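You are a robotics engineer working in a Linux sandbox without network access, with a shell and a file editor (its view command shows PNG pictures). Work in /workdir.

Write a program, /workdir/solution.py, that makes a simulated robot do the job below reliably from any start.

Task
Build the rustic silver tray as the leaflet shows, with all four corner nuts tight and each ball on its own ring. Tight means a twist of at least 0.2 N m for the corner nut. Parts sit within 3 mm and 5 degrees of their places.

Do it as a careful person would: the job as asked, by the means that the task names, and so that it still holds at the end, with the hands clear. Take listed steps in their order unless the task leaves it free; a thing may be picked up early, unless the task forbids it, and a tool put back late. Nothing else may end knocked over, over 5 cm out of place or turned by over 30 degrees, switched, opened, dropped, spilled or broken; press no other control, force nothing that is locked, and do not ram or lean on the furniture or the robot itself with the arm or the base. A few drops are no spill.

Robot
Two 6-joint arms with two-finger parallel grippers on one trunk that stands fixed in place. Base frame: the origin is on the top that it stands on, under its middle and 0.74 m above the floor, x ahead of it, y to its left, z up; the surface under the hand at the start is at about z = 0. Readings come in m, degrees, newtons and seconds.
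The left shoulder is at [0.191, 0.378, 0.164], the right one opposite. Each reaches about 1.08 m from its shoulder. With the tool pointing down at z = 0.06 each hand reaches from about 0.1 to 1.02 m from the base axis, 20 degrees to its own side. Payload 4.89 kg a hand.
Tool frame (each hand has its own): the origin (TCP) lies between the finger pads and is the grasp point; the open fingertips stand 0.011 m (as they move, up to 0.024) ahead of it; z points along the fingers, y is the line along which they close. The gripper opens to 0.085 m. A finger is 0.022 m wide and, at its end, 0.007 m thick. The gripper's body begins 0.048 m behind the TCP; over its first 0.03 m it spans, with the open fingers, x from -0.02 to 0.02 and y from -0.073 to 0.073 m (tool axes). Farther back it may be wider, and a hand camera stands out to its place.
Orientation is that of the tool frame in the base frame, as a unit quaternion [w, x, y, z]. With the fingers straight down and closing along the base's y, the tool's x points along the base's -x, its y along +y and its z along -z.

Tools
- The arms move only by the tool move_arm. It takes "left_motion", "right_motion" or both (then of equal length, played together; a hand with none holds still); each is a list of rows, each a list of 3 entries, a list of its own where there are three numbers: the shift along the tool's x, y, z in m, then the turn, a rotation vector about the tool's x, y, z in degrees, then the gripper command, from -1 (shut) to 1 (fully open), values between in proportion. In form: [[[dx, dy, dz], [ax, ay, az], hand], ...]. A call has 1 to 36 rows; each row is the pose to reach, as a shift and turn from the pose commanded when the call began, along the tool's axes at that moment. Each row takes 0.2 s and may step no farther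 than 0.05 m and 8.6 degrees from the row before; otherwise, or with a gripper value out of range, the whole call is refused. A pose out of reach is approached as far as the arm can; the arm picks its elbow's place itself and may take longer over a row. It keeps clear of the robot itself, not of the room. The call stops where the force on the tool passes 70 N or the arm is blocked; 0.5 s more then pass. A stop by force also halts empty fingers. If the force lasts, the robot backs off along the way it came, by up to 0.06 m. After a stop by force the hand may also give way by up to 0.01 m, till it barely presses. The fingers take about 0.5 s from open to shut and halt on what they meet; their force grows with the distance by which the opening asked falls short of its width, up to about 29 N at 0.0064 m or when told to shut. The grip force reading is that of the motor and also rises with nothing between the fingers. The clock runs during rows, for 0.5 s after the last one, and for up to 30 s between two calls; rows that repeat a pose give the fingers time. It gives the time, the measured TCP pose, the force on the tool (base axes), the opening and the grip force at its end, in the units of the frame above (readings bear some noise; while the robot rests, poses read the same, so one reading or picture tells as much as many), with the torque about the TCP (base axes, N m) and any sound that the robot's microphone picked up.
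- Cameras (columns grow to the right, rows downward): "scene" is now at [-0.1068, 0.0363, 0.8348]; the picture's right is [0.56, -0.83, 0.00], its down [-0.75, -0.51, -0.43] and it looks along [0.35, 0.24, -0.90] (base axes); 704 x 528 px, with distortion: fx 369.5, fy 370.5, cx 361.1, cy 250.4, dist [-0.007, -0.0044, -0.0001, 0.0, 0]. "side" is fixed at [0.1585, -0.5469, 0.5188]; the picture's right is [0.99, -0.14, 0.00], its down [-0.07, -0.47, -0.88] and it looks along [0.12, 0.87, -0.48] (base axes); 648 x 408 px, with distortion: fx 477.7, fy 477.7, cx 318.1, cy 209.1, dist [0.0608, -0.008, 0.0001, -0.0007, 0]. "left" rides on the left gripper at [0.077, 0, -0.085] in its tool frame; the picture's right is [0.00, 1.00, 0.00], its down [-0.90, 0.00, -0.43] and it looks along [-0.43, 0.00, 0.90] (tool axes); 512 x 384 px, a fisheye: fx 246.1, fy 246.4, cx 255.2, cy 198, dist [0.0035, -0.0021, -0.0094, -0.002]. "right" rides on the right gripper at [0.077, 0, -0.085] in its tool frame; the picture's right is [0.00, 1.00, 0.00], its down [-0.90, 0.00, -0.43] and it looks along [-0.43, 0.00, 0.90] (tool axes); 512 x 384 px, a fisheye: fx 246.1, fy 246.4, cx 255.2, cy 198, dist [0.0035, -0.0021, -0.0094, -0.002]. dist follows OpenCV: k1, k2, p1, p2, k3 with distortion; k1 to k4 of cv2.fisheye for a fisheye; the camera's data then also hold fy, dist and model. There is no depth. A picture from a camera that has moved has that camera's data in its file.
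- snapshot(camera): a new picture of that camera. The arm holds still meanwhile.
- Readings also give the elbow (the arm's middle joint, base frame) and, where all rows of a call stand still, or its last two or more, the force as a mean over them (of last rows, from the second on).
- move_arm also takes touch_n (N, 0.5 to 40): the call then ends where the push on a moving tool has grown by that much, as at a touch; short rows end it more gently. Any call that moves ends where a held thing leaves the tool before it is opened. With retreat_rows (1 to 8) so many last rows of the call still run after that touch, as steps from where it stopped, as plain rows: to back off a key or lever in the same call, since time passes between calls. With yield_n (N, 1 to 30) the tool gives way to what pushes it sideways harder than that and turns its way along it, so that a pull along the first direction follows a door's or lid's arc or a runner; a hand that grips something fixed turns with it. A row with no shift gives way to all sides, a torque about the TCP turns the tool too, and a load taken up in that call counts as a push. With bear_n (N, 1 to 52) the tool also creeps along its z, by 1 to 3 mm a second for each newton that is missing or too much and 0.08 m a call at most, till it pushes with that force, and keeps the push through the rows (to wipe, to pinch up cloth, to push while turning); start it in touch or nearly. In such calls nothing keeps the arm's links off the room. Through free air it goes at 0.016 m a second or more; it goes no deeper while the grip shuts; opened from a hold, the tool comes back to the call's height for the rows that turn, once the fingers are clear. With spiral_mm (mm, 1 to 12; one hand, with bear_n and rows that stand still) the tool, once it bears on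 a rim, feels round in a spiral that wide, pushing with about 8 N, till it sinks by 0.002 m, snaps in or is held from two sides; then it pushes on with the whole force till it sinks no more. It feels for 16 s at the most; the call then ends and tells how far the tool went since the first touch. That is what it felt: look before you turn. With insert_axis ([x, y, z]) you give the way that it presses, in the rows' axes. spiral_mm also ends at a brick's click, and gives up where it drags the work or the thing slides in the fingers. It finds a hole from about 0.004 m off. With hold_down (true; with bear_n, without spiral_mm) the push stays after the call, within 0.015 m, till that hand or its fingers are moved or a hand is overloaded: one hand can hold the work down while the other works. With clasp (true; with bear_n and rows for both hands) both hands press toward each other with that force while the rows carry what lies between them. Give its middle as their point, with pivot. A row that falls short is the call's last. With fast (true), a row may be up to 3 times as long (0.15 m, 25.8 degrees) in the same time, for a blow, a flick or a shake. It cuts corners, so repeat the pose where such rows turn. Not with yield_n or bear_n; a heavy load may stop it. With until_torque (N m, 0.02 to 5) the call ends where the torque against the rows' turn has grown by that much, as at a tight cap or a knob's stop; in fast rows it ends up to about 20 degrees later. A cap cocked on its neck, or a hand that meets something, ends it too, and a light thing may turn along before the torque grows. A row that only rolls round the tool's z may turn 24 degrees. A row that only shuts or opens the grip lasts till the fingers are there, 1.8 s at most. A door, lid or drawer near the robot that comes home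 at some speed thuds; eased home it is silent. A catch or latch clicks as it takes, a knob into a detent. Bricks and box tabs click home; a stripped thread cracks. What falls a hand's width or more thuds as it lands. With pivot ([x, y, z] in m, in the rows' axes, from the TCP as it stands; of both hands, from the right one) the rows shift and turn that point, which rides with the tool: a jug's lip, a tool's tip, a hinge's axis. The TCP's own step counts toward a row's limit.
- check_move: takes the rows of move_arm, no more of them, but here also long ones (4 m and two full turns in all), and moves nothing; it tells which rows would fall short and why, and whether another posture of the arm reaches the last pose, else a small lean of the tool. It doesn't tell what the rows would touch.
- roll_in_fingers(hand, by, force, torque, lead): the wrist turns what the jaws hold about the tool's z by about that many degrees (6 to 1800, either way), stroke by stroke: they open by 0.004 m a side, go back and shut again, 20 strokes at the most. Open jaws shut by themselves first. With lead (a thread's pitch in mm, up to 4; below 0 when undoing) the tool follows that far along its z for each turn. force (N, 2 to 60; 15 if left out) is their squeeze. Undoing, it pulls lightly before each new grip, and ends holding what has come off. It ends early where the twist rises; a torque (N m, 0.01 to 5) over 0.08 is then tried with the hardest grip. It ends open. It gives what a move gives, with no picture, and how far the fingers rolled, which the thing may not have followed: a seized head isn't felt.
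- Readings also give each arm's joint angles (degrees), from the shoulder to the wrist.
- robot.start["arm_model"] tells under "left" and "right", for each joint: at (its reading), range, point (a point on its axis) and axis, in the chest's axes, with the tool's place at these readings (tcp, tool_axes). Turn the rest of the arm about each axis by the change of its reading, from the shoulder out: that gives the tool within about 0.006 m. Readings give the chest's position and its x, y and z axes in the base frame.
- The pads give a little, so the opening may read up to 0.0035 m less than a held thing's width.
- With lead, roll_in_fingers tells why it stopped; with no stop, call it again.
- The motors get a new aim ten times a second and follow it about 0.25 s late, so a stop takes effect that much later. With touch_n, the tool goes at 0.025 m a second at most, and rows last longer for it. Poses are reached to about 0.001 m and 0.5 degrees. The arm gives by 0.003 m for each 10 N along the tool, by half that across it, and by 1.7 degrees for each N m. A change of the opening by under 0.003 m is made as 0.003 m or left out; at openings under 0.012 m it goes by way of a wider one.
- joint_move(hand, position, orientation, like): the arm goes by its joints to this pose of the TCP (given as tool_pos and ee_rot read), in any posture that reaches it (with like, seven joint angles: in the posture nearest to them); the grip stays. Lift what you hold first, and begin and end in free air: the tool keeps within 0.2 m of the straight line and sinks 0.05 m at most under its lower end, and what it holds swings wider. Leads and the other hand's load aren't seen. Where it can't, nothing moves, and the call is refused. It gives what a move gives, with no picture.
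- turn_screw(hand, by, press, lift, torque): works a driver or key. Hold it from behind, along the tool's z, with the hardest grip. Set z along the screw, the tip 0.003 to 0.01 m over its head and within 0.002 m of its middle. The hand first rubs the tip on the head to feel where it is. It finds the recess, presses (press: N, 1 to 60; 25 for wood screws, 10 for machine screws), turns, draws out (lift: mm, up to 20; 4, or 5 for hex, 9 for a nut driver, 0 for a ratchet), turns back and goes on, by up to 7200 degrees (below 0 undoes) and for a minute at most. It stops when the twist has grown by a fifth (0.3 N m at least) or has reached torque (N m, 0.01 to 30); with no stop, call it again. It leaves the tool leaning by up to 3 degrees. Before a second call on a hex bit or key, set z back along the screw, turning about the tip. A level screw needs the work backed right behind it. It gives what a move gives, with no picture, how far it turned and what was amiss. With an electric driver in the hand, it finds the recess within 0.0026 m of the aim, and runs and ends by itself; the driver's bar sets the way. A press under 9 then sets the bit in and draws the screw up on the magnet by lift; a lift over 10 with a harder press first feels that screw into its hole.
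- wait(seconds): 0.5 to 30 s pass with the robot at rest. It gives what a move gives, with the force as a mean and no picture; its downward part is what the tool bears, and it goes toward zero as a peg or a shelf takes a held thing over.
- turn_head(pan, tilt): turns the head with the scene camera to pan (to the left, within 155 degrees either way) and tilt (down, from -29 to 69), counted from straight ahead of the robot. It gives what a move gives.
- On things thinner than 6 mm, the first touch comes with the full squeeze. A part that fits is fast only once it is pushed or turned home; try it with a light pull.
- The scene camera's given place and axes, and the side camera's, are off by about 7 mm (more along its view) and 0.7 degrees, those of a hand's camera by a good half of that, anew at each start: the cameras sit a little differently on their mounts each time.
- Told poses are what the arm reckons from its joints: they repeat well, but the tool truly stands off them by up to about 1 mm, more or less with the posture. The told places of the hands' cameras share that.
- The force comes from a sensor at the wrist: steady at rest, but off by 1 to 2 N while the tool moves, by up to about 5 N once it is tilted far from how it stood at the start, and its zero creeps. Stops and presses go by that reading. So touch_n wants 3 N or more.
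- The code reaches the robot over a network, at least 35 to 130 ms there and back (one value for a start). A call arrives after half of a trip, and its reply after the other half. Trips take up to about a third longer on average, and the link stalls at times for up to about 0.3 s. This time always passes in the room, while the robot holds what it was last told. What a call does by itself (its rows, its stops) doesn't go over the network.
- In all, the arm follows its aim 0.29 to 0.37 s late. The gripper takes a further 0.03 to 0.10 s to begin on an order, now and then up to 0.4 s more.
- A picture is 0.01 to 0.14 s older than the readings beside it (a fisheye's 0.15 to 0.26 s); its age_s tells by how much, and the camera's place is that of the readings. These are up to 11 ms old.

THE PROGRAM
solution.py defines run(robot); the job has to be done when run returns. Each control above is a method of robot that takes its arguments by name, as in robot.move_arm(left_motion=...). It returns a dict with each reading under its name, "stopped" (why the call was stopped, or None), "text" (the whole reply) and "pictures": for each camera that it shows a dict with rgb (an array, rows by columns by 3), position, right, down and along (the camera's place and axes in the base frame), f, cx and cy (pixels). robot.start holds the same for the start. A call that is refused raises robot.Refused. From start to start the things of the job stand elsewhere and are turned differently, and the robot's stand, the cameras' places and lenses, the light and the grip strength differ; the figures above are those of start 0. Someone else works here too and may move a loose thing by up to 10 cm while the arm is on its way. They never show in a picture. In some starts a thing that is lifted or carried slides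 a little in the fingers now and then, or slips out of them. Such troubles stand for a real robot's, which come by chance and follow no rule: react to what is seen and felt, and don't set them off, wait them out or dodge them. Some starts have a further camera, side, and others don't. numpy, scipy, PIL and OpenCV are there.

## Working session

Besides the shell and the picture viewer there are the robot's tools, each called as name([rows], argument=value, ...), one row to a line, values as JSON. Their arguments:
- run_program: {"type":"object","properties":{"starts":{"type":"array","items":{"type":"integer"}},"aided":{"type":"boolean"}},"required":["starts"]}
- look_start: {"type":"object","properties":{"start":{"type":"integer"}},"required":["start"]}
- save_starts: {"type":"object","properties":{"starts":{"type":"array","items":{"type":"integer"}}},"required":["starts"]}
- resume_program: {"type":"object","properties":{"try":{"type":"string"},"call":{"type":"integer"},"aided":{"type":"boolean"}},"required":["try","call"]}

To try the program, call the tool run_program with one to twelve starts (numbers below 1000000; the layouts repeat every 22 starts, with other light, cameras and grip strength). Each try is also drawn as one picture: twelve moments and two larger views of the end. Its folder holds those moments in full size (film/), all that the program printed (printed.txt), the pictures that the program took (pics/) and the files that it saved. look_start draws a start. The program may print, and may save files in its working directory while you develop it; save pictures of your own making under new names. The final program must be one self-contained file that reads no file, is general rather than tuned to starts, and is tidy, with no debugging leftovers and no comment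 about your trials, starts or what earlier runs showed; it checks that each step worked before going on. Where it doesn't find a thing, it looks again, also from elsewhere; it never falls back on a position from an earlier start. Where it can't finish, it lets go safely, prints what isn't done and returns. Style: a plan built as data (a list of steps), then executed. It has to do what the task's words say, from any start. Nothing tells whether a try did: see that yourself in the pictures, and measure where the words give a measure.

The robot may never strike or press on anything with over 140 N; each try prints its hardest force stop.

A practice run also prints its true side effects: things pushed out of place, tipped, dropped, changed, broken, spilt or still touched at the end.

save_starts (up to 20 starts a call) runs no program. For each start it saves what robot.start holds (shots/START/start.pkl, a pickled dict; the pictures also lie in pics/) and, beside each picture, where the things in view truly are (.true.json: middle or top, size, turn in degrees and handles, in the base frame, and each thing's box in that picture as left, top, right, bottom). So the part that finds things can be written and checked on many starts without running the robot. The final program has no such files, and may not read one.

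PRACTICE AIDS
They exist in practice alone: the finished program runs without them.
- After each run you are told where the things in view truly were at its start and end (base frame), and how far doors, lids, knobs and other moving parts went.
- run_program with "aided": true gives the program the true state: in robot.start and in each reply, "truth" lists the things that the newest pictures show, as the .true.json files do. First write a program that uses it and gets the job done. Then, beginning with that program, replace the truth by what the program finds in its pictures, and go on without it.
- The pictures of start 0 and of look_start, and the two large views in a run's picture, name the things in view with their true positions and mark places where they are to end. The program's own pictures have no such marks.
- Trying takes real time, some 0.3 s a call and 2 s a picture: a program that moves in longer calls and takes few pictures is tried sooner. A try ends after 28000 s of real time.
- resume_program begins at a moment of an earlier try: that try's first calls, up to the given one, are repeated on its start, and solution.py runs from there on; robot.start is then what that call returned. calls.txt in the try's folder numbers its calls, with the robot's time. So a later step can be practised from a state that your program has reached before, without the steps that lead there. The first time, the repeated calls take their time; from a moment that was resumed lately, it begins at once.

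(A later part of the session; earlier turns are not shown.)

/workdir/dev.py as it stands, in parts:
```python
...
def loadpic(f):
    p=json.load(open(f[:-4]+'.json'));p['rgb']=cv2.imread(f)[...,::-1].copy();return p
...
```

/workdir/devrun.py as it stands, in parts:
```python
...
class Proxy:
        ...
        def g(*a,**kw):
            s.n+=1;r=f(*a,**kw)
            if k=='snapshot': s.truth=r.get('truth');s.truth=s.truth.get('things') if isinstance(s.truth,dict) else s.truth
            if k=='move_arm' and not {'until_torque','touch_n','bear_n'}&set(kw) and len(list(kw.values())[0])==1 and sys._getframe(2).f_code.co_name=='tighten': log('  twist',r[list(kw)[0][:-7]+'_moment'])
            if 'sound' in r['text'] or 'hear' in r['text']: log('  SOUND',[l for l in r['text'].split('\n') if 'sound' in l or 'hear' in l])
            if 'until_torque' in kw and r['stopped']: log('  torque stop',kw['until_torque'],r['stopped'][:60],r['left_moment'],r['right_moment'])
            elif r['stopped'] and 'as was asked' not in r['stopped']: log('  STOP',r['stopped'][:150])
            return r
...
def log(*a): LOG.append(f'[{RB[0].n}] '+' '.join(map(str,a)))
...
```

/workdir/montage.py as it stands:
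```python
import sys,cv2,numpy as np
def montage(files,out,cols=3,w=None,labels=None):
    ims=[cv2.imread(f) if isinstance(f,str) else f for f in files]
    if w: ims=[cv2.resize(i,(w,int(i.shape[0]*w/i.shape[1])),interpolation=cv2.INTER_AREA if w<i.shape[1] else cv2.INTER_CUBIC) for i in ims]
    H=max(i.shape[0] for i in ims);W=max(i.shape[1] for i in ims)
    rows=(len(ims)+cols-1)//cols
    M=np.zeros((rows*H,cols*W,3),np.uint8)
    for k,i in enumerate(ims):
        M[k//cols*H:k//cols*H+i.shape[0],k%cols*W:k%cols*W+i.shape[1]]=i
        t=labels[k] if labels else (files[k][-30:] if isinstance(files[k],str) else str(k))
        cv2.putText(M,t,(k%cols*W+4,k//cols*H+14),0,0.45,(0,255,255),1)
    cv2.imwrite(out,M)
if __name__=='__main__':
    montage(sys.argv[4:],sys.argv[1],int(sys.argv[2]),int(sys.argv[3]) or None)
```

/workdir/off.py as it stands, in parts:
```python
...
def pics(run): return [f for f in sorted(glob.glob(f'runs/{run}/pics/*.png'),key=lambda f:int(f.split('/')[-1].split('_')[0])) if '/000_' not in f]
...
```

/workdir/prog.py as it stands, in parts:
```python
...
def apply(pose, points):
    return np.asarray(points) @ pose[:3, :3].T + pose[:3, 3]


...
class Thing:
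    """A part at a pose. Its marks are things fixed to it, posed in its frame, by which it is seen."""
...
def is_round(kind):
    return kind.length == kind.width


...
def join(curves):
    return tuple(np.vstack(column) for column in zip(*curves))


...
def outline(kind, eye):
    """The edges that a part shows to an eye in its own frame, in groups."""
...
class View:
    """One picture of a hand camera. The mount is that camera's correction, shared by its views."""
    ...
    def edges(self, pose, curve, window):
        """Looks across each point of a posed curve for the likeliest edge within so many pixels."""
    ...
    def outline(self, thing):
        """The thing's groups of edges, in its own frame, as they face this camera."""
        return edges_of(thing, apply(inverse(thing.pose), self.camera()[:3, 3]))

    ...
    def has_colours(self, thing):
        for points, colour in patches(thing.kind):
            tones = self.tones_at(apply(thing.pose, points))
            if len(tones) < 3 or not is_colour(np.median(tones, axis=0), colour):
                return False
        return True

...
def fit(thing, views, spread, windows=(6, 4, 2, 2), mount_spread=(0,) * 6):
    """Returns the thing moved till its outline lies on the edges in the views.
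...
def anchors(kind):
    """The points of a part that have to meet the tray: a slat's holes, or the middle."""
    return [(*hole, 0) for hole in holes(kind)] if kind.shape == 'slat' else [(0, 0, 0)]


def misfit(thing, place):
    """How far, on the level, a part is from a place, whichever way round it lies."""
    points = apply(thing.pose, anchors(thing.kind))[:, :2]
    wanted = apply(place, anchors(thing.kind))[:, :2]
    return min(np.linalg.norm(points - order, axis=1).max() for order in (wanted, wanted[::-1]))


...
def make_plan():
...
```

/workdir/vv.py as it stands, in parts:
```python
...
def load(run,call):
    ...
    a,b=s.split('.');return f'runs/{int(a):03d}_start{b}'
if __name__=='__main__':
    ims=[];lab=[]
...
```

```bash
cd /workdir && sed -n "/step 17/,\$p" runs/028_start10/log.txt | cut -c1-170 | head -70; echo ======; sed -n "/step 17/,\$p" runs/028_start17/log.txt | cut -c1-170 | head -60
```

```text
[1112] == step 17 ring 4 clock 2799.2 real 2998
[1112] choose ring right cost 3.36 (495.2,-578.9,7.4 y-0.00 t0.0) tool (495.2,-578.9,31.7 y15.00 t0.0) -> (423.7,-264.1,36.1 y-35.28 t0.0)
[1116]   examine True (495.1,-578.4,8.5 y-0.00 t0.0) 0.73
[1121]   held [-0.12  0.24 24.12 -0.   -0.   -0.  ] 0.60 gap 0.0381 TRUE-est [ 0.5 -0.9  0.6] tilt 0
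[1121]   carry 0.13
[1123]   held [-0.12  0.24 24.12  0.   -0.   -0.  ] 0.60 gap 0.0381 TRUE-est [-0.  -0.7  0.8] tilt 0
[1123]   track True 1 (363.5,-206.5,-0.7 y-35.27 t0.0) 0.68
[1126]   held [-0.12  0.24 24.12  0.   -0.    0.  ] 0.60 gap 0.0381 TRUE-est [-0.4 -0.6  1. ] tilt 0
[1126]   track True 2 (363.6,-206.5,-0.7 y-35.31 t0.0) 0.70
[1126]   misfit 0.56 line_up 0.60 [-0.07 -0.56 65.21 -0.07 -0.14  0.03]
[1129]   touch (424.2,-263.3,39.0 y-35.27 t0.5) dz 5.9
[1130]   bear held z 12.3 grip 25.9 F[-0.2  0.5  6.2] M[-0.12  0.24  0.  ] gap 0.0381
[1131]   touch (424.4,-263.1,36.1 y-35.27 t0.5) dz 3.0
[1131]   pressed True -0.0 misfit 1.16
[1134]   track True 1 (363.8,-206.2,-0.3 y-35.45 t0.0) 0.62
[1134]   misfit 1.15 confirm 0.78 [ 0.43 -1.06  0.    0.    0.   -0.  ]
[1134] ## done: ring 4
[1134] == step 18 white ball clock 2838.8 real 3019
[1134] choose white ball right cost 1.17 (228.6,-660.4,7.6 y-0.00 t0.0) tool (228.6,-660.4,40.7 y-0.00 t0.0) -> (303.9,-148.9,54.8 y144.55 t0.0)
[1138]   examine True (229.5,-660.4,8.7 y-0.00 t0.0) 0.96
[1143]   held [-0.41  0.33 33.12 -0.    0.   -0.  ] 0.91 gap 0.0456 TRUE-est [ 0.9 -0.3  0.3] tilt 1
[1143]   carry 0.13
[1145]   held [-0.41  0.33 33.12 -0.   -0.    0.  ] 0.91 gap 0.0456 TRUE-est [ 1.1 -0.8  1.2] tilt 1
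[1145]   track True 1 (363.6,-206.7,-0.3 y-35.42 t0.0) 0.61
[1147]   held [-0.41  0.33 33.12 -0.    0.    0.  ] 0.91 gap 0.0456 TRUE-est [ 0.5 -0.6  0.3] tilt 2
[1147]   track True 2 (268.0,-155.0,0.5 y-36.69 t0.0) 0.79
[1147]   misfit 108.62 line_up 0.91 [107.66  14.39  53.81   0.25  -0.04   1.41]
[1152]   held [ 2.69  0.33 28.88 -0.    0.    0.  ] 0.87 gap 0.0456 TRUE-est [ 0.1 -1.   1.1] tilt 15
[1152]   track False 2 (268.0,-155.0,0.5 y-36.69 t0.0) 0.79
[1152] ## white ball: the tray has moved
[1154]   carry 0.13
[1156]   touch (257.6,326.7,29.5 y150.34 t0.1) dz 6.6
[1162]   track False 2 (268.0,-155.0,0.5 y-36.69 t0.0) 0.79
[1164]   track False 1 (268.0,-155.0,0.5 y-36.69 t0.0) 0.79
[1166]   track True 1 (289.3,-168.0,-0.1 y-33.53 t0.0) 0.63
[1166]   sighted False z 22.1 t0.0 0.25
[1166] choose white ball right cost 1.39 (259.8,325.1,0.6 y-29.66 t0.1) tool (259.8,325.1,33.8 y0.34 t0.1) -> (227.6,-112.7,55.0 y-33.53 t0.0)
[1170]   examine True (260.3,325.3,0.3 y-29.66 t0.1) 0.96
[1176]   held [-0.59  0.2  33.21 -0.    0.    0.  ] 0.87 gap 0.0456 TRUE-est [ 0.9 -0.6  0.6] tilt 15
[1176]   carry 0.13
[1178]   held [-0.59  0.2  33.21 -0.    0.   -0.  ] 0.87 gap 0.0456 TRUE-est [0.4 0.2 0.1] tilt 15
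[1178]   track True 1 (283.8,-169.3,0.0 y-35.87 t0.0) 0.49
[1180]   held [-0.59  0.2  33.21 -0.    0.   -0.  ] 0.87 gap 0.0456 TRUE-est [ 0.8 -0.   0.4] tilt 15
[1180]   track False 2 (283.8,-169.3,0.0 y-35.87 t0.0) 0.49
[1180] ## white ball: the tray has moved
[1182]   carry 0.13
[1184]   touch (259.7,325.3,33.4 y-29.91 t0.3) dz 6.2
[1190]   track True 2 (289.8,-168.2,-0.4 y-33.68 t0.0) 0.66
[1190]   sighted False z 21.2 t0.0 0.19
[1190] choose white ball left cost 2.60 (260.3,325.0,0.2 y150.09 t0.3) tool (262.8,324.5,35.1 y-14.91 t11.9) -> (226.1,-111.4,56.5 y146.32 t12.0)
[1196]   examine True (259.4,325.3,0.3 y150.09 t0.3) 0.95
[1201]   held [ -5.47   0.33  34.76   0.   -12.     0.  ] 0.81 gap 0.0456 TRUE-est [-0.1 -0.3  0.1] tilt 14
[1201]   carry 0.13
[1203]   held [ -6.56   0.33  33.64   0.   -12.     0.  ] 0.79 gap 0.0456 TRUE-est [0.8 0.2 1.5] tilt 15
[1203]   track True 1 (288.7,-167.9,0.2 y-33.69 t0.0) 0.61
[1205]   held [ -6.56   0.33  33.64   0.   -12.     0.  ] 0.79 gap 0.0456 TRUE-est [ 0.7 -0.9  1. ] tilt 14
[1205]   track True 2 (288.6,-168.0,0.3 y-33.65 t0.0) 0.61
[1205]   misfit 0.43 line_up 0.79 [-0.39  0.18 55.62  0.17 -0.06  0.01]
[1207]   touch (226.4,-111.6,60.4 y146.35 t12.1) dz 14.2
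[1210]   track True 1 (288.6,-168.0,0.1 y-33.58 t0.0) 0.73
[1210]   misfit 6.11 confirm 0.65 [-1.34 -5.97  0.    0.    0.   -0.  ]
[1214]   track True 2 (288.6,-167.7,0.2 y-33.94 t0.0) 0.67
[1214]   misfit 6.79 sighted 0.43 [ 0.95 -6.72 -2.76  0.    0.    0.  ]
[1214]   sighted False z 19.4 t0.0 0.43
[1214] ## white ball: the white ball does not sit at its place
[1220]   track True 2 (288.6,-167.6,0.1 y-33.82 t0.0) 0.69
[1220]   misfit 6.05 sighted 0.42 [ 1.05 -5.96 -2.23  0.    0.   -0.  ]
[1220]   sighted False z 19.8 t0.0 0.42
[1227]   note white ball(222.2,-116.0,20.4 y-0.00 t0.0)0.57
[1227] choose white ball left cost 2.07 (222.2,-116.0,20.4 y-0.00 t0.0) tool (222.2,-116.0,53.5 y150.00 t0.0) -> (227.1,-112.0,55.2 y146.18 t0.0)
======
[782] == step 17 ring 4 clock 1715.7 real 1395
[782] choose ring left cost 1.71 (225.9,-28.4,6.7 y-0.00 t0.0) tool (225.9,-28.4,31.0 y-75.00 t0.0) -> (393.4,436.2,36.3 y87.13 t0.0)
[786]   examine True (225.7,-27.6,8.2 y-0.00 t0.0) 0.72
[791]   held [-1.15  0.35 24.63 -0.   -0.   -0.  ] 0.66 gap 0.0378 TRUE-est [-0.5 -0.1  0.1] tilt 0
[791]   carry 0.16
[793]   held [-2.67  0.35 24.45 -0.   -0.    0.  ] 0.52 gap 0.0378 TRUE-est [ 1.1 -0.7 -0. ] tilt 0
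[793]   track True 1 (377.2,354.8,-0.6 y87.04 t0.0) 0.69
[795]   held [-2.67  0.35 24.45 -0.   -0.    0.  ] 0.52 gap 0.0378 TRUE-est [ 1.1 -0.6  0.1] tilt 0
[795]   track True 2 (377.4,354.8,-0.5 y87.18 t0.0) 0.68
[795]   misfit 0.04 line_up 0.52 [-0.04 -0.02 65.11 -0.08 -0.08 -0.1 ]
[797]   touch (394.4,433.7,36.7 y87.08 t0.1) dz 3.2
[797]   pressed True 0.2 misfit 0.73
[800]   track True 1 (377.2,354.7,-0.2 y86.76 t0.0) 0.58
[800]   misfit 0.61 confirm 0.81 [-0.6  -0.06  0.    0.    0.    0.  ]
[800] ## done: ring 4
[800] == step 18 white ball clock 1747.5 real 1417
[800] choose white ball left cost 1.10 (207.8,-92.8,8.4 y-0.00 t0.0) tool (207.8,-92.8,41.6 y-0.00 t0.0) -> (360.6,273.5,54.9 y-93.24 t0.0)
[804]   examine True (207.5,-91.6,10.9 y-0.00 t0.0) 0.98
[809]   held [-0.41  1.33 33.92  0.   -0.   -0.  ] 0.73 gap 0.0456 TRUE-est [-0.3 -1.8  0.6] tilt 1
[809]   carry 0.13
[811]   held [-0.41  1.33 33.92  0.    0.   -0.  ] 0.73 gap 0.0456 TRUE-est [-0.2 -1.1  0.5] tilt 1
[811]   track True 1 (377.5,354.8,0.0 y86.89 t0.0) 0.59
[813]   held [-0.41  1.33 33.92  0.    0.    0.  ] 0.73 gap 0.0456 TRUE-est [-0.5 -1.3  1.1] tilt 1
[813]   track True 2 (386.0,244.7,-1.5 y88.11 t0.0) 0.82
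[813]   misfit 110.72 line_up 0.73 [109.86  13.73  56.61   0.24   0.09  -1.67]
[816]   held [ 4.85  1.33 27.69  0.    0.    0.  ] 0.63 gap 0.0456 TRUE-est [-0.5 -1.2  0.1] tilt 3
[816]   track False 2 (386.0,244.7,-1.5 y88.11 t0.0) 0.82
[816] ## white ball: the tray has moved
[817]   carry 0.13
[819]   touch (379.4,-180.0,27.8 y-90.00 t0.2) dz 6.1
[826]   track False 2 (386.0,244.7,-1.5 y88.11 t0.0) 0.82
[828]   track True 1 (385.0,273.6,-1.0 y87.61 t0.0) 0.63
[828]   sighted False z 23.3 t0.0 0.20
[828] choose white ball left cost 1.57 (380.7,-175.2,0.1 y90.00 t0.2) tool (380.7,-175.1,33.2 y-15.00 t0.2) -> (369.6,192.2,54.1 y87.61 t0.0)
[832]   examine True (379.2,-174.3,0.2 y90.00 t0.2) 0.96
[837]   held [-0.98  0.84 32.83 -0.   -0.    0.  ] 0.83 gap 0.0456 TRUE-est [ 0.4 -0.7 -0.2] tilt 7
[837]   carry 0.13
[839]   held [-0.98  0.84 32.83  0.    0.    0.  ] 0.83 gap 0.0456 TRUE-est [ 1.1 -1.4 -0.3] tilt 7
[839]   track True 1 (386.5,269.8,-0.0 y86.79 t0.0) 0.49
[841]   held [-1.89  0.84 31.51  0.   -0.    0.  ] 0.62 gap 0.0456 TRUE-est [ 1.5 -0.8  1.3] tilt 7
[841]   track False 2 (386.5,269.8,-0.0 y86.79 t0.0) 0.49
[841] ## white ball: the tray has moved
[842]   carry 0.13
[851]   track True 2 (384.6,273.8,-0.1 y87.36 t0.0) 0.63
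[851]   sighted False z 23.3 t0.0 0.15
[851] choose white ball right cost 1.95 (379.2,-174.1,-5.0 y-89.84 t0.1) tool (379.2,-174.1,28.1 y60.16 t0.1) -> (368.9,192.4,55.0 y-92.64 t0.0)
[858]   examine True (379.8,-176.0,0.3 y-89.84 t0.1) 0.96
[864]   held [-0.64 -0.06 33.    0.   -0.   -0.  ] 0.78 gap 0.0456 TRUE-est [0.6 0.1 0.6] tilt 8
[864]   carry 0.13
[866]   held [ 0.57 -0.06 31.85  0.   -0.   -0.  ] 0.92 gap 0.0456 TRUE-est [-0.7  0.4  0.8] tilt 8
[866]   track True 1 (386.0,272.5,0.0 y87.11 t0.0) 0.61
[868]   held [ 0.57 -0.06 31.85  0.   -0.   -0.  ] 0.92 gap 0.0456 TRUE-est [-1.4  0.5  0.7] tilt 8
[868]   track True 2 (394.5,162.4,-1.3 y88.19 t0.0) 0.78
[868]   misfit 110.96 line_up 0.92 [110.21  12.87  56.08   0.08  -0.08  -0.94]
[870]   held [ 1.23 -0.06 29.    0.   -0.   -0.  ] 0.84 gap 0.0456 TRUE-est [-0.5  0.8  1.1] tilt 80
[870]   track False 2 (394.5,162.4,-1.3 y88.19 t0.0) 0.78
[870] ## white ball: the tray has moved
[872]   carry 0.13
[874]   touch (379.4,-175.6,37.2 y-89.84 t0.0) dz 14.0
[876]   SOUND ['heard: crash']
```

View /workdir/start0/pics/000_scene.png

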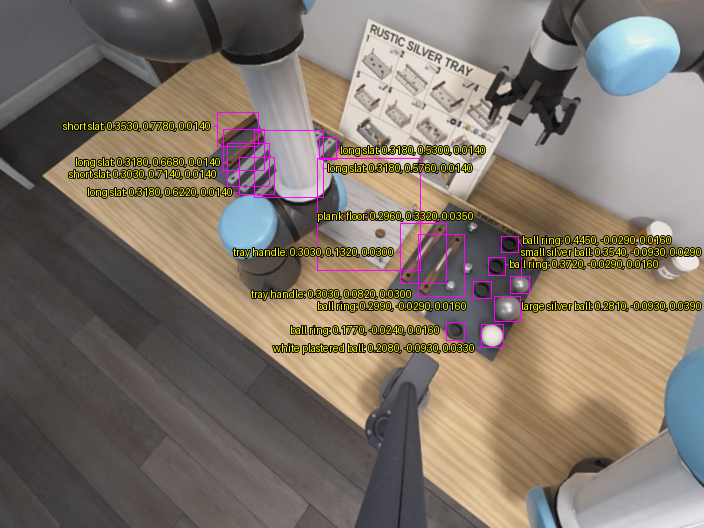

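```bash
cd /workdir && for s in 0 3 8 23; do echo == $s; sed -n "/step 19/,\$p" runs/028_start$s/log.txt | cut -c1-150 | head -22 | tail -12; done
```

```text
== 0
[648]   touch (349.8,370.7,60.8 y13.21 t0.3) dz 12.2
[651]   track True 1 (368.9,343.5,-0.2 y-91.92 t0.0) 0.69
[655]   track True 2 (368.8,343.2,-0.0 y-91.80 t0.0) 0.69
[655]   sighted False z 23.8 t0.0 0.38
[655] ## large silver ball: the large silver ball does not sit at its place
[661]   track True 2 (368.6,343.6,0.2 y-91.90 t0.0) 0.69
[661]   sighted False z 24.1 t0.0 0.37
[665]   note cap nut on its side(340.1,370.5,48.5 y-60.12 t0.0)0.53 cap nut on its side(347.3,361.4,77.1 y-138.56 t0.0)0.37 cap nut(313.9,248.6,5.0 y-
[669]   note cap nut on its side(339.2,370.1,53.9 y-65.60 t0.0)0.55 cap nut on its side(386.5,418.9,57.3 y94.02 t0.0)0.50 cap nut on its side(321.3,24
[671]   note small silver ball(353.9,-94.4,6.9 y-0.00 t0.0)0.80
[673]   note 
[675]   note 
== 3
[664]   touch (320.1,-211.6,59.7 y-114.75 t0.4) dz 11.5
[667]   track True 1 (354.5,-212.3,-0.7 y-39.55 t0.0) 0.54
[671]   track True 2 (354.2,-212.2,-0.9 y-40.21 t0.0) 0.58
[671]   sighted False z 23.0 t0.0 0.34
[671] ## large silver ball: the large silver ball does not sit at its place
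[677]   track True 2 (354.1,-212.3,-0.4 y-40.02 t0.0) 0.59
[677]   sighted False z 23.5 t0.0 0.34
[681]   note cap nut on its side(314.0,-211.7,46.4 y-64.35 t0.0)0.61
[685]   note cap nut on its side(312.1,-211.1,44.0 y-68.97 t0.0)0.56 cap nut on its side(305.2,-163.5,55.9 y131.38 t0.0)0.42 cap nut on its side(511.1
[687]   note cap nut(326.6,-240.7,7.8 y-0.00 t0.0)0.57 cap nut on its side(374.9,-263.1,8.6 y-32.64 t0.0)0.37
[689]   note 
[691]   note cap nut(328.0,-182.6,7.6 y-0.00 t0.0)0.57
== 8
[652]   held [-0.28  0.08 28.21 -0.   -0.    0.  ] 0.64 gap 0.0557 TRUE-est [0.5 0.1 1. ] tilt 1
[652]   track True 2 (360.3,-217.2,-1.1 y-24.86 t0.0) 0.51
[652]   misfit 0.49 line_up 0.64 [-0.43  0.23 54.08  0.32 -0.18  0.13]
[654]   touch (327.9,-225.2,53.0 y-84.57 t0.4) dz 11.8
[657]   track True 1 (360.4,-217.0,-0.7 y-25.11 t0.0) 0.55
[661]   track True 2 (360.1,-215.8,-0.4 y-25.79 t0.0) 0.59
[661]   sighted False z 23.9 t0.0 0.39
[661] ## large silver ball: the large silver ball does not sit at its place
[667]   track True 2 (360.2,-215.8,-0.5 y-25.84 t0.0) 0.60
[667]   sighted False z 23.7 t0.0 0.39
[671]   note cap nut on its side(319.4,-225.6,44.6 y-69.28 t0.0)0.59 cap nut(298.3,-134.0,72.7 y-0.00 t0.0)0.41 cap nut on its side(320.4,-228.7,67.6 
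[675]   note cap nut on its side(318.7,-220.7,46.0 y40.88 t0.0)0.57 cap nut on its side(433.5,-294.9,12.7 y-102.18 t0.0)0.40 cap nut on its side(298.7
== 23
[670]   touch (389.3,306.3,60.5 y12.63 t0.3) dz 10.7
[673]   track True 1 (377.1,338.1,-0.5 y72.10 t0.0) 0.61
[677]   track True 2 (376.9,337.6,-0.1 y72.25 t0.0) 0.65
[677]   sighted False z 24.0 t0.0 0.37
[677] ## large silver ball: the large silver ball does not sit at its place
[683]   track True 2 (377.0,337.4,0.1 y72.26 t0.0) 0.65
[683]   sighted False z 24.2 t0.0 0.38
[687]   note cap nut(380.9,304.1,41.3 y-0.00 t0.0)0.47 cap nut(393.5,438.9,9.8 y-0.00 t0.0)0.39
[691]   note cap nut on its side(379.0,306.8,43.1 y-152.58 t0.0)0.50 cap nut(347.6,260.1,65.0 y-0.00 t0.0)0.45
[693]   note small silver ball(356.3,-95.0,6.8 y-0.00 t0.0)0.84
[695]   note 
[697]   note 
```

```bash
cd /workdir && for s in 7 10 17 61 0 3; do echo == $s; sed -n "/step 8/,/step 10/p" runs/028_start$s/log.txt | grep -E "sighted|##" | cut -c1-120 | head -12; done
```

```text
== 7
[233]   misfit 0.89 sighted 0.49 [-0.1   0.48 -0.3   0.   -0.1  -0.31]
[233]   sighted True z 47.9 t0.1 0.49
[233] ## done: layer 4: handle 1
[256]   sighted False z 48.4 t0.0 0.36
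[256] ## layer 4: handle 2: the handle does not sit at its place
[262]   sighted False z 48.3 t0.1 0.37
[329] ## layer 4: handle 2: no loose handle is in sight
[336]   sighted False z 48.0 t0.0 0.35
[403] ## layer 4: handle 2: no loose handle is in sight
[410]   sighted False z 48.2 t0.1 0.36
[477] ## layer 4: handle 2: no loose handle is in sight
[484]   sighted False z 48.5 t0.2 0.34
== 10
[223]   sighted False z 49.2 t0.1 0.39
[223] ## layer 4: handle 1: the handle does not sit at its place
[229]   sighted False z 48.8 t0.1 0.39
[264] ## layer 4: handle 1: the handle does not go over the posts
[274]   sighted False z 48.8 t0.2 0.38
[305] ## layer 4: handle 1: the handle does not go over the posts
[315]   misfit 1.13 sighted 0.43 [ 0.85 -0.71  0.51 -0.    0.    0.03]
[315]   sighted True z 48.5 t0.0 0.43
[315] ## done: layer 4: handle 1
[343]   sighted False z 48.5 t0.1 0.37
[343] ## layer 4: handle 2: the handle does not sit at its place
[349]   sighted False z 48.6 t0.0 0.35
== 17
[264]   sighted False z 48.5 t0.3 0.39
[264] ## layer 4: handle 1: the handle does not sit at its place
[270]   sighted False z 48.6 t0.4 0.38
[304] ## layer 4: handle 1: the handle does not go over the posts
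[315]   misfit 0.78 sighted 0.41 [ 0.19 -0.59  0.46  0.   -0.16 -0.13]
[315]   sighted True z 48.1 t0.2 0.41
[315] ## done: layer 4: handle 1
[339]   sighted False z 48.7 t0.2 0.39
[339] ## layer 4: handle 2: the handle does not sit at its place
[345]   sighted False z 48.4 t0.1 0.38
[412] ## layer 4: handle 2: no loose handle is in sight
[420]   misfit 0.45 sighted 0.41 [-0.09  0.19  0.16  0.   -0.25  0.19]
== 61
[232]   misfit 0.47 sighted 0.43 [-0.14 -0.4   0.57 -0.   -0.07 -0.04]
[232]   sighted True z 49.0 t0.1 0.43
[232] ## done: layer 4: handle 1
[255]   sighted False z 48.9 t0.1 0.39
[255] ## layer 4: handle 2: the handle does not sit at its place
[261]   sighted False z 48.8 t0.1 0.38
[328] ## layer 4: handle 2: no loose handle is in sight
[336]   misfit 0.61 sighted 0.40 [ 0.58  0.   -0.16 -0.   -0.03 -0.15]
[336]   sighted True z 48.6 t0.0 0.40
[336] ## done: layer 4: handle 2
== 0
[225]   misfit 0.62 sighted 0.51 [ 0.28 -0.25  0.6  -0.    0.27 -0.23]
[225]   sighted True z 49.3 t0.3 0.51
[225] ## done: layer 4: handle 1
[248]   misfit 1.55 sighted 0.52 [-0.89  0.93  0.04  0.    0.05 -0.26]
[248]   sighted True z 48.9 t0.0 0.52
[248] ## done: layer 4: handle 2
== 3
[229]   misfit 0.61 sighted 0.47 [-0.36 -0.34  1.25 -0.   -0.19 -0.12]
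[229]   sighted True z 49.2 t0.2 0.47
[229] ## done: layer 4: handle 1
[253]   misfit 0.71 sighted 0.47 [ 0.09 -0.36 -0.07 -0.    0.13  0.26]
[253]   sighted True z 47.9 t0.1 0.47
[253] ## done: layer 4: handle 2
```

```bash
cd /workdir && python3 vv.py 3 1500 28.0:653r 28.0:655r 28.8:659r 28.8:661r 28.7:254r 28.7:256r
```

```text
(no output)
```

View /workdir/v/m1.png

```text
read_image /workdir/v/m1.png failed: ret.returncode=1, ret.stderr=b'convert: the picture is 4500x2250 pixels; each side may be at most 4096\n'
```

```bash
cd /workdir && python3 vv.py 3 620 28.0:653r 28.0:655r 28.8:659r 28.8:661r 28.7:254r 28.7:256r
```

```text
(no output)
```

View /workdir/v/m1.png

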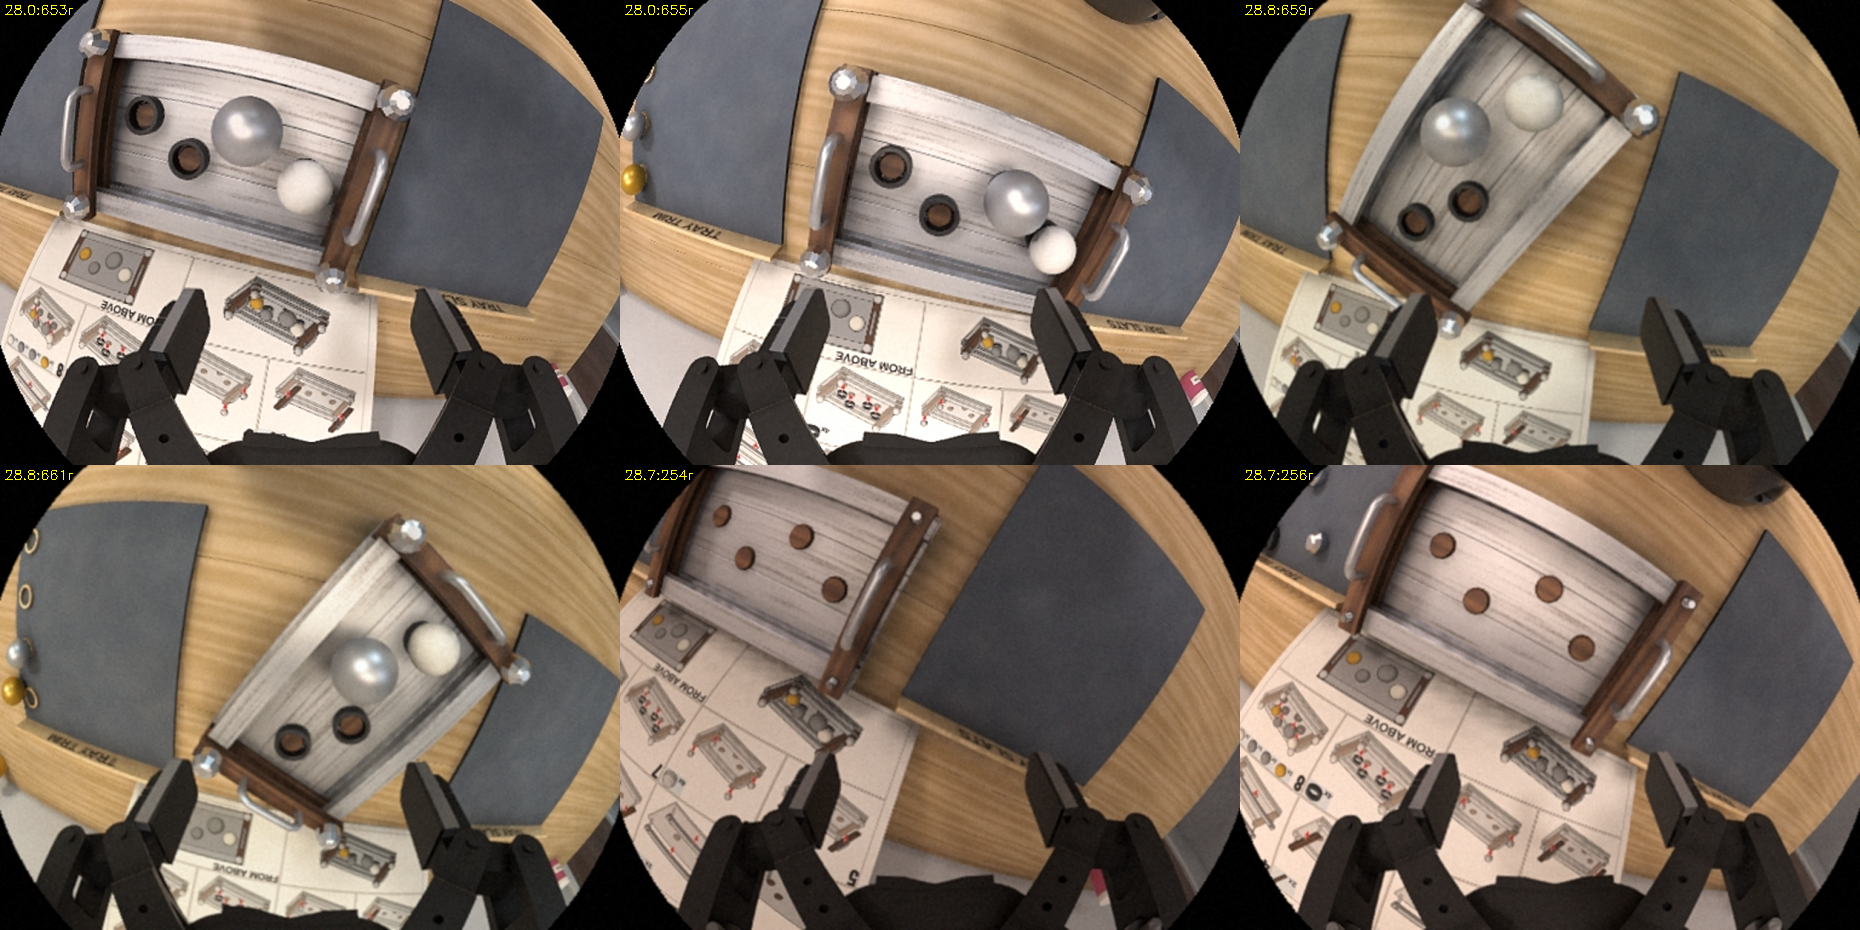

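```bash
cd /workdir && cat > ev3.py <<'EOF'
"""collect sighted view pairs -> cases.pkl ; each: run, calls, views, tray pose, kind, step"""
import pickle,re,glob,sys
from off import *
import devrun
from vv import picfile
def cases(runs):
    out=[]
    for run in runs:
        F=pickle.load(open(run+'/fits.pkl','rb'));L=open(run+'/log.txt').read()
        steps=[(int(a),int(b)) for a,b in re.findall(r'\[(\d+)\] == step (\d+)',L)]
        sn=[int(l.split()[0]) for l in open(run+'/calls.txt') if 'snapshot' in l];fs=pics(run[5:]);pf=dict(zip(sn[::-1],fs[::-1]))
        tray=None;i=0;seen={}
        while i<len(F):
            f=F[i]
            if f[4] in('tray','floor') and f[6]>.45: tray=f[5]
            if f[8]=='sighted':
                st=[b for a,b in steps if a<f[0]][-1]
                seen[st]=seen.get(st,0)+1
                if seen[st]<=2: out.append(dict(run=run,step=st,tray=tray,kind=f[4],pose=f[5],score=f[6],views=[(pf[g[0]],g[2],g[1]) for g in F[i:i+2]],call=f[0]))
                i+=1
            i+=1
    return out
def views(c): return [View(loadpic(f),t,.085,m.copy()) for f,t,m in c['views']]
if __name__=='__main__':
    C=cases(sorted(glob.glob('runs/028_*')));pickle.dump(C,open('cases.pkl','wb'));print(len(C))
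    import collections;print(collections.Counter((c['step'],c['kind']) for c in C))
EOF
python3 ev3.py
cat > ev4.py <<'EOF'
from ev3 import *
C=pickle.load(open('cases.pkl','rb'));plan=make_plan()
def groups(v,t):
    o=[]
    for curve in v.outline(t):
        _,_,offsets,strength,shown=v.edges(t.pose,curve,2)
        o.append(np.mean((strength*np.exp(-(offsets/1.8)**2))[shown]) if shown.mean()>.3 else np.nan)
    return np.array(o)
def ev(c,V,st):
    kind,place=plan[st].arguments;e=c['tray']@place
    t=fit(Thing(kind,e),V,[0.003, 0.003, 0.003, 0, 0, 0] if is_round(kind) else [0.002, 0.002, 0.003, 0, 2, 1])
    h=apply(t.pose, anchors(kind))[:, 2]-e[2,3]
    return '%-10s sc %.2f mis %.1f h %.1f col %d '%(kind.name[:10],t.score,misfit(t,e)*1e3,abs(h).max()*1e3,sum(v.has_colours(t) for v in V))+' '.join(str(groups(v,t)) for v in V)
if __name__=='__main__':
  for c in C:
    st=c['step']
    if st not in eval(sys.argv[1]): continue
    V=views(c)
    print(c['run'][5:],c['call'],st,'POS',ev(c,V,st))
    for k in eval(sys.argv[2]): print('      NEG',ev(c,V,k))
EOF
python3 ev4.py "[8]" "[9]" | head -60
```

```text
83
Counter({(9, 'handle'): 12, (8, 'handle'): 10, (6, 'long slat'): 9, (2, 'long slat'): 8, (3, 'long slat'): 8, (4, 'short slat'): 8, (5, 'short slat'): 8, (7, 'long slat'): 8, (19, 'large silver ball'): 8, (18, 'white ball'): 4})
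028_start0 223 8 POS handle     sc 0.51 mis 0.6 h 0.9 col 2 [0.78 0.45 0.76] [0.64 0.41 0.53]
      NEG handle     sc 0.11 mis 1.2 h 1.4 col 0 [0.29 0.35 0.  ] [0.19 0.34 0.03]
028_start10 221 8 POS handle     sc 0.39 mis 1.1 h 1.3 col 2 [0.54 0.27 0.71] [0.55 0.26 0.74]
      NEG handle     sc 0.00 mis 0.2 h 0.6 col 0 [nan nan nan] [nan nan nan]
028_start10 227 8 POS handle     sc 0.39 mis 1.1 h 1.2 col 2 [0.54 0.23 0.71] [0.55 0.3  0.77]
      NEG handle     sc 0.00 mis 0.1 h 0.3 col 0 [nan nan nan] [nan nan nan]
028_start17 262 8 POS handle     sc 0.39 mis 0.6 h 0.9 col 2 [0.73 0.24 0.6 ] [0.8  0.22 0.69]
      NEG handle     sc 0.18 mis 3.3 h 6.9 col 0 [nan nan nan] [0.45 0.37 0.33]
028_start17 268 8 POS handle     sc 0.38 mis 0.4 h 1.2 col 2 [0.77 0.22 0.6 ] [0.8  0.21 0.68]
      NEG handle     sc 0.16 mis 3.1 h 6.8 col 0 [nan nan nan] [0.43 0.33 0.3 ]
028_start23 251 8 POS handle     sc 0.51 mis 0.7 h 0.9 col 2 [0.84 0.42 0.78] [0.8  0.34 0.66]
      NEG handle     sc 0.15 mis 3.8 h 5.9 col 0 [nan nan nan] [0.47 0.31 0.24]
028_start3 227 8 POS handle     sc 0.47 mis 0.6 h 1.5 col 2 [0.69 0.35 0.73] [0.73 0.32 0.8 ]
      NEG handle     sc 0.00 mis 0.4 h 0.8 col 0 [nan nan nan] [ nan 0.29  nan]
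028_start61 230 8 POS handle     sc 0.43 mis 0.5 h 0.7 col 2 [0.72 0.37 0.63] [0.8  0.23 0.64]
      NEG handle     sc 0.15 mis 3.3 h 7.0 col 0 [nan nan nan] [0.55 0.39 0.22]
028_start7 231 8 POS handle     sc 0.49 mis 0.9 h 0.3 col 2 [0.7  0.43 0.72] [0.57 0.39 0.63]
      NEG handle     sc 0.16 mis 0.2 h 4.9 col 0 [0.7  0.22 0.05] [0.3  0.33 0.03]
028_start8 218 8 POS handle     sc 0.43 mis 0.7 h 0.6 col 2 [0.63 0.3  0.71] [0.62 0.3  0.78]
      NEG handle     sc 0.00 mis 0.0 h 0.0 col 0 [nan nan nan] [nan nan nan]
```

```bash
cd /workdir && python3 ev4.py "[3]" "[4,7]" | cut -c1-110; python3 ev4.py "[5]" "[6,7,9]" | cut -c1-110 | grep NEG; python3 ev4.py "[7]" "[8,9]" | cut -c1-110 | grep NEG
```

```text
028_start0 102 3 POS long slat  sc 0.68 mis 1.0 h 0.8 col 2 [0.58 0.77] [0.73 0.76]
      NEG short slat sc 0.20 mis 1.3 h 3.4 col 0 [0.08 0.41] [0.14 0.57]
      NEG long slat  sc 0.45 mis 2.9 h 3.1 col 2 [0.81 0.31] [0.53 0.45]
028_start10 97 3 POS long slat  sc 0.74 mis 0.4 h 1.7 col 2 [0.91 0.68] [0.78 0.74]
      NEG short slat sc 0.20 mis 2.9 h 5.4 col 0 [0.17 0.28] [0.18 0.23]
      NEG long slat  sc 0.38 mis 4.0 h 7.9 col 2 [0.82 0.5 ] [0.14 0.26]
028_start17 108 3 POS long slat  sc 0.75 mis 0.9 h 1.2 col 2 [0.66 0.77] [0.9  0.79]
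      NEG short slat sc 0.27 mis 3.6 h 1.4 col 0 [0.08 0.76] [0.35 0.28]
      NEG long slat  sc 0.58 mis 1.0 h 19.5 col 2 [0.62 0.51] [0.83 0.57]
028_start23 131 3 POS long slat  sc 0.78 mis 0.3 h 1.2 col 2 [0.84 0.76] [0.86 0.75]
      NEG short slat sc 0.25 mis 0.9 h 2.2 col 0 [0.2  0.44] [0.19 0.4 ]
      NEG long slat  sc 0.48 mis 3.0 h 11.4 col 2 [0.71 0.26] [0.72 0.53]
028_start3 107 3 POS long slat  sc 0.77 mis 1.0 h 1.9 col 2 [0.91 0.75] [0.73 0.78]
      NEG short slat sc 0.18 mis 1.4 h 2.7 col 0 [0.1  0.34] [0.16 0.36]
      NEG long slat  sc 0.41 mis 3.0 h 11.2 col 2 [0.82 0.48] [0.23 0.32]
028_start61 95 3 POS long slat  sc 0.74 mis 0.5 h 0.9 col 2 [0.74 0.7 ] [0.86 0.73]
      NEG short slat sc 0.25 mis 1.4 h 3.9 col 0 [0.08 0.44] [0.41 0.3 ]
      NEG long slat  sc 0.58 mis 1.4 h 20.5 col 2 [0.68 0.49] [0.77 0.57]
028_start7 107 3 POS long slat  sc 0.74 mis 1.4 h 1.3 col 2 [0.81 0.73] [0.71 0.77]
      NEG short slat sc 0.25 mis 1.7 h 8.9 col 0 [0.39 0.29] [0.12 0.36]
      NEG long slat  sc 0.47 mis 2.2 h 13.9 col 2 [0.82 0.3 ] [0.53 0.5 ]
028_start8 100 3 POS long slat  sc 0.79 mis 0.4 h 1.2 col 2 [0.94 0.8 ] [0.82 0.72]
      NEG short slat sc 0.22 mis 3.5 h 5.7 col 0 [0.17 0.33] [0.2  0.32]
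      NEG long slat  sc 0.34 mis 4.0 h 12.2 col 2 [0.81 0.4 ] [0.15 0.26]
      NEG long slat  sc 0.33 mis 6.1 h 8.5 col 0 [0.35 0.48] [0.33 0.25]
      NEG long slat  sc 0.53 mis 2.5 h 5.8 col 1 [0.69 0.6 ] [0.67 0.37]
      NEG handle     sc 0.36 mis 5.1 h 8.0 col 0 [0.8  0.49 0.3 ] [0.6  0.2  0.38]
      NEG long slat  sc 0.36 mis 3.3 h 9.1 col 2 [0.61 0.4 ] [0.13 0.65]
      NEG long slat  sc 0.52 mis 0.9 h 23.9 col 2 [0.56 0.41] [0.58 0.63]
      NEG handle     sc 0.23 mis 1.0 h 4.0 col 1 [0.13 0.21 0.51] [0.57 0.31 0.17]
      NEG long slat  sc 0.33 mis 5.5 h 15.0 col 2 [0.15 0.53] [0.62 0.35]
      NEG long slat  sc 0.29 mis 2.4 h 22.0 col 2 [0.73 0.19] [0.62 0.14]
      NEG handle     sc 0.22 mis 4.8 h 4.6 col 1 [0.57 0.26 0.12] [0.17 0.16 0.45]
      NEG long slat  sc 0.42 mis 3.0 h 17.7 col 2 [0.65 0.41] [0.33 0.47]
      NEG long slat  sc 0.32 mis 6.5 h 12.6 col 2 [0.68 0.3 ] [0.33 0.22]
      NEG handle     sc 0.36 mis 3.1 h 23.0 col 1 [0.72 0.62 0.29] [0.39 0.56 0.22]
      NEG long slat  sc 0.41 mis 3.9 h 11.2 col 2 [0.62 0.49] [0.12 0.84]
      NEG long slat  sc 0.50 mis 1.2 h 24.5 col 2 [0.55 0.45] [0.54 0.53]
      NEG handle     sc 0.28 mis 2.0 h 7.1 col 1 [0.16 0.31 0.53] [0.74 0.38 0.2 ]
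      NEG long slat  sc 0.35 mis 3.3 h 14.4 col 2 [0.19 0.46] [0.54 0.4 ]
      NEG long slat  sc 0.38 mis 4.6 h 12.5 col 2 [0.67 0.38] [0.25 0.47]
      NEG handle     sc 0.45 mis 0.3 h 22.8 col 0 [0.82 0.65 0.19] [0.71 0.59 0.48]
      NEG long slat  sc 0.32 mis 5.7 h 4.9 col 0 [0.32 0.37] [0.31 0.34]
      NEG long slat  sc 0.67 mis 1.7 h 13.0 col 2 [0.82 0.52] [0.75 0.74]
      NEG handle     sc 0.23 mis 3.1 h 10.5 col 0 [0.75 0.38 0.26] [0.23 0.23 0.03]
      NEG long slat  sc 0.32 mis 3.7 h 7.7 col 2 [0.56 0.43] [0.08 0.46]
      NEG long slat  sc 0.53 mis 1.1 h 24.4 col 2 [0.53 0.44] [0.64 0.57]
      NEG handle     sc 0.26 mis 0.9 h 5.1 col 1 [0.13 0.23 0.49] [0.57 0.29 0.25]
      NEG handle     sc 0.31 mis 5.8 h 9.9 col 0 [0.31 0.2  0.5 ] [0.46 0.47 0.28]
      NEG handle     sc 0.15 mis 3.6 h 2.0 col 0 [0.35 0.46 0.08] [0.38 0.31 0.  ]
      NEG handle     sc 0.29 mis 2.0 h 4.6 col 0 [0.37 0.25 0.32] [0.35 0.35 0.26]
      NEG handle     sc 0.30 mis 4.0 h 10.4 col 0 [0.49 0.4  0.24] [0.5  0.36 0.23]
      NEG handle     sc 0.14 mis 1.2 h 3.0 col 0 [0.48 0.33 0.07] [0.35 0.22 0.  ]
      NEG handle     sc 0.28 mis 4.7 h 4.5 col 0 [0.14 0.56 0.49] [0.66 0.35 0.19]
      NEG handle     sc 0.15 mis 1.7 h 0.3 col 0 [0.17 0.5  0.11] [0.37 0.26 0.  ]
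      NEG handle     sc 0.35 mis 3.5 h 4.1 col 0 [0.31 0.43 0.31] [0.5  0.38 0.34]
      NEG handle     sc 0.24 mis 2.3 h 1.7 col 0 [0.37 0.26  nan] [0.22 0.26 0.18]
      NEG handle     sc 0.31 mis 3.9 h 10.4 col 0 [0.53 0.48 0.12] [0.32 0.52 0.48]
      NEG handle     sc 0.14 mis 5.2 h 1.5 col 0 [0.47 0.43 0.05] [0.38 0.23 0.01]
      NEG handle     sc 0.24 mis 1.2 h 7.4 col 0 [0.62 0.2  0.57] [0.19 0.36 0.08]
      NEG handle     sc 0.44 mis 2.5 h 8.8 col 0 [0.43 0.76 0.49] [0.58 0.61 0.29]
      NEG handle     sc 0.16 mis 2.6 h 2.1 col 0 [0.19 0.47 0.05] [0.61 0.25 0.04]
      NEG handle     sc 0.27 mis 1.5 h 5.2 col 0 [0.39 0.32 0.25] [0.43 0.39 0.19]
      NEG handle     sc 0.28 mis 4.5 h 9.7 col 0 [0.52 0.49 0.18] [0.48 0.43 0.18]
```

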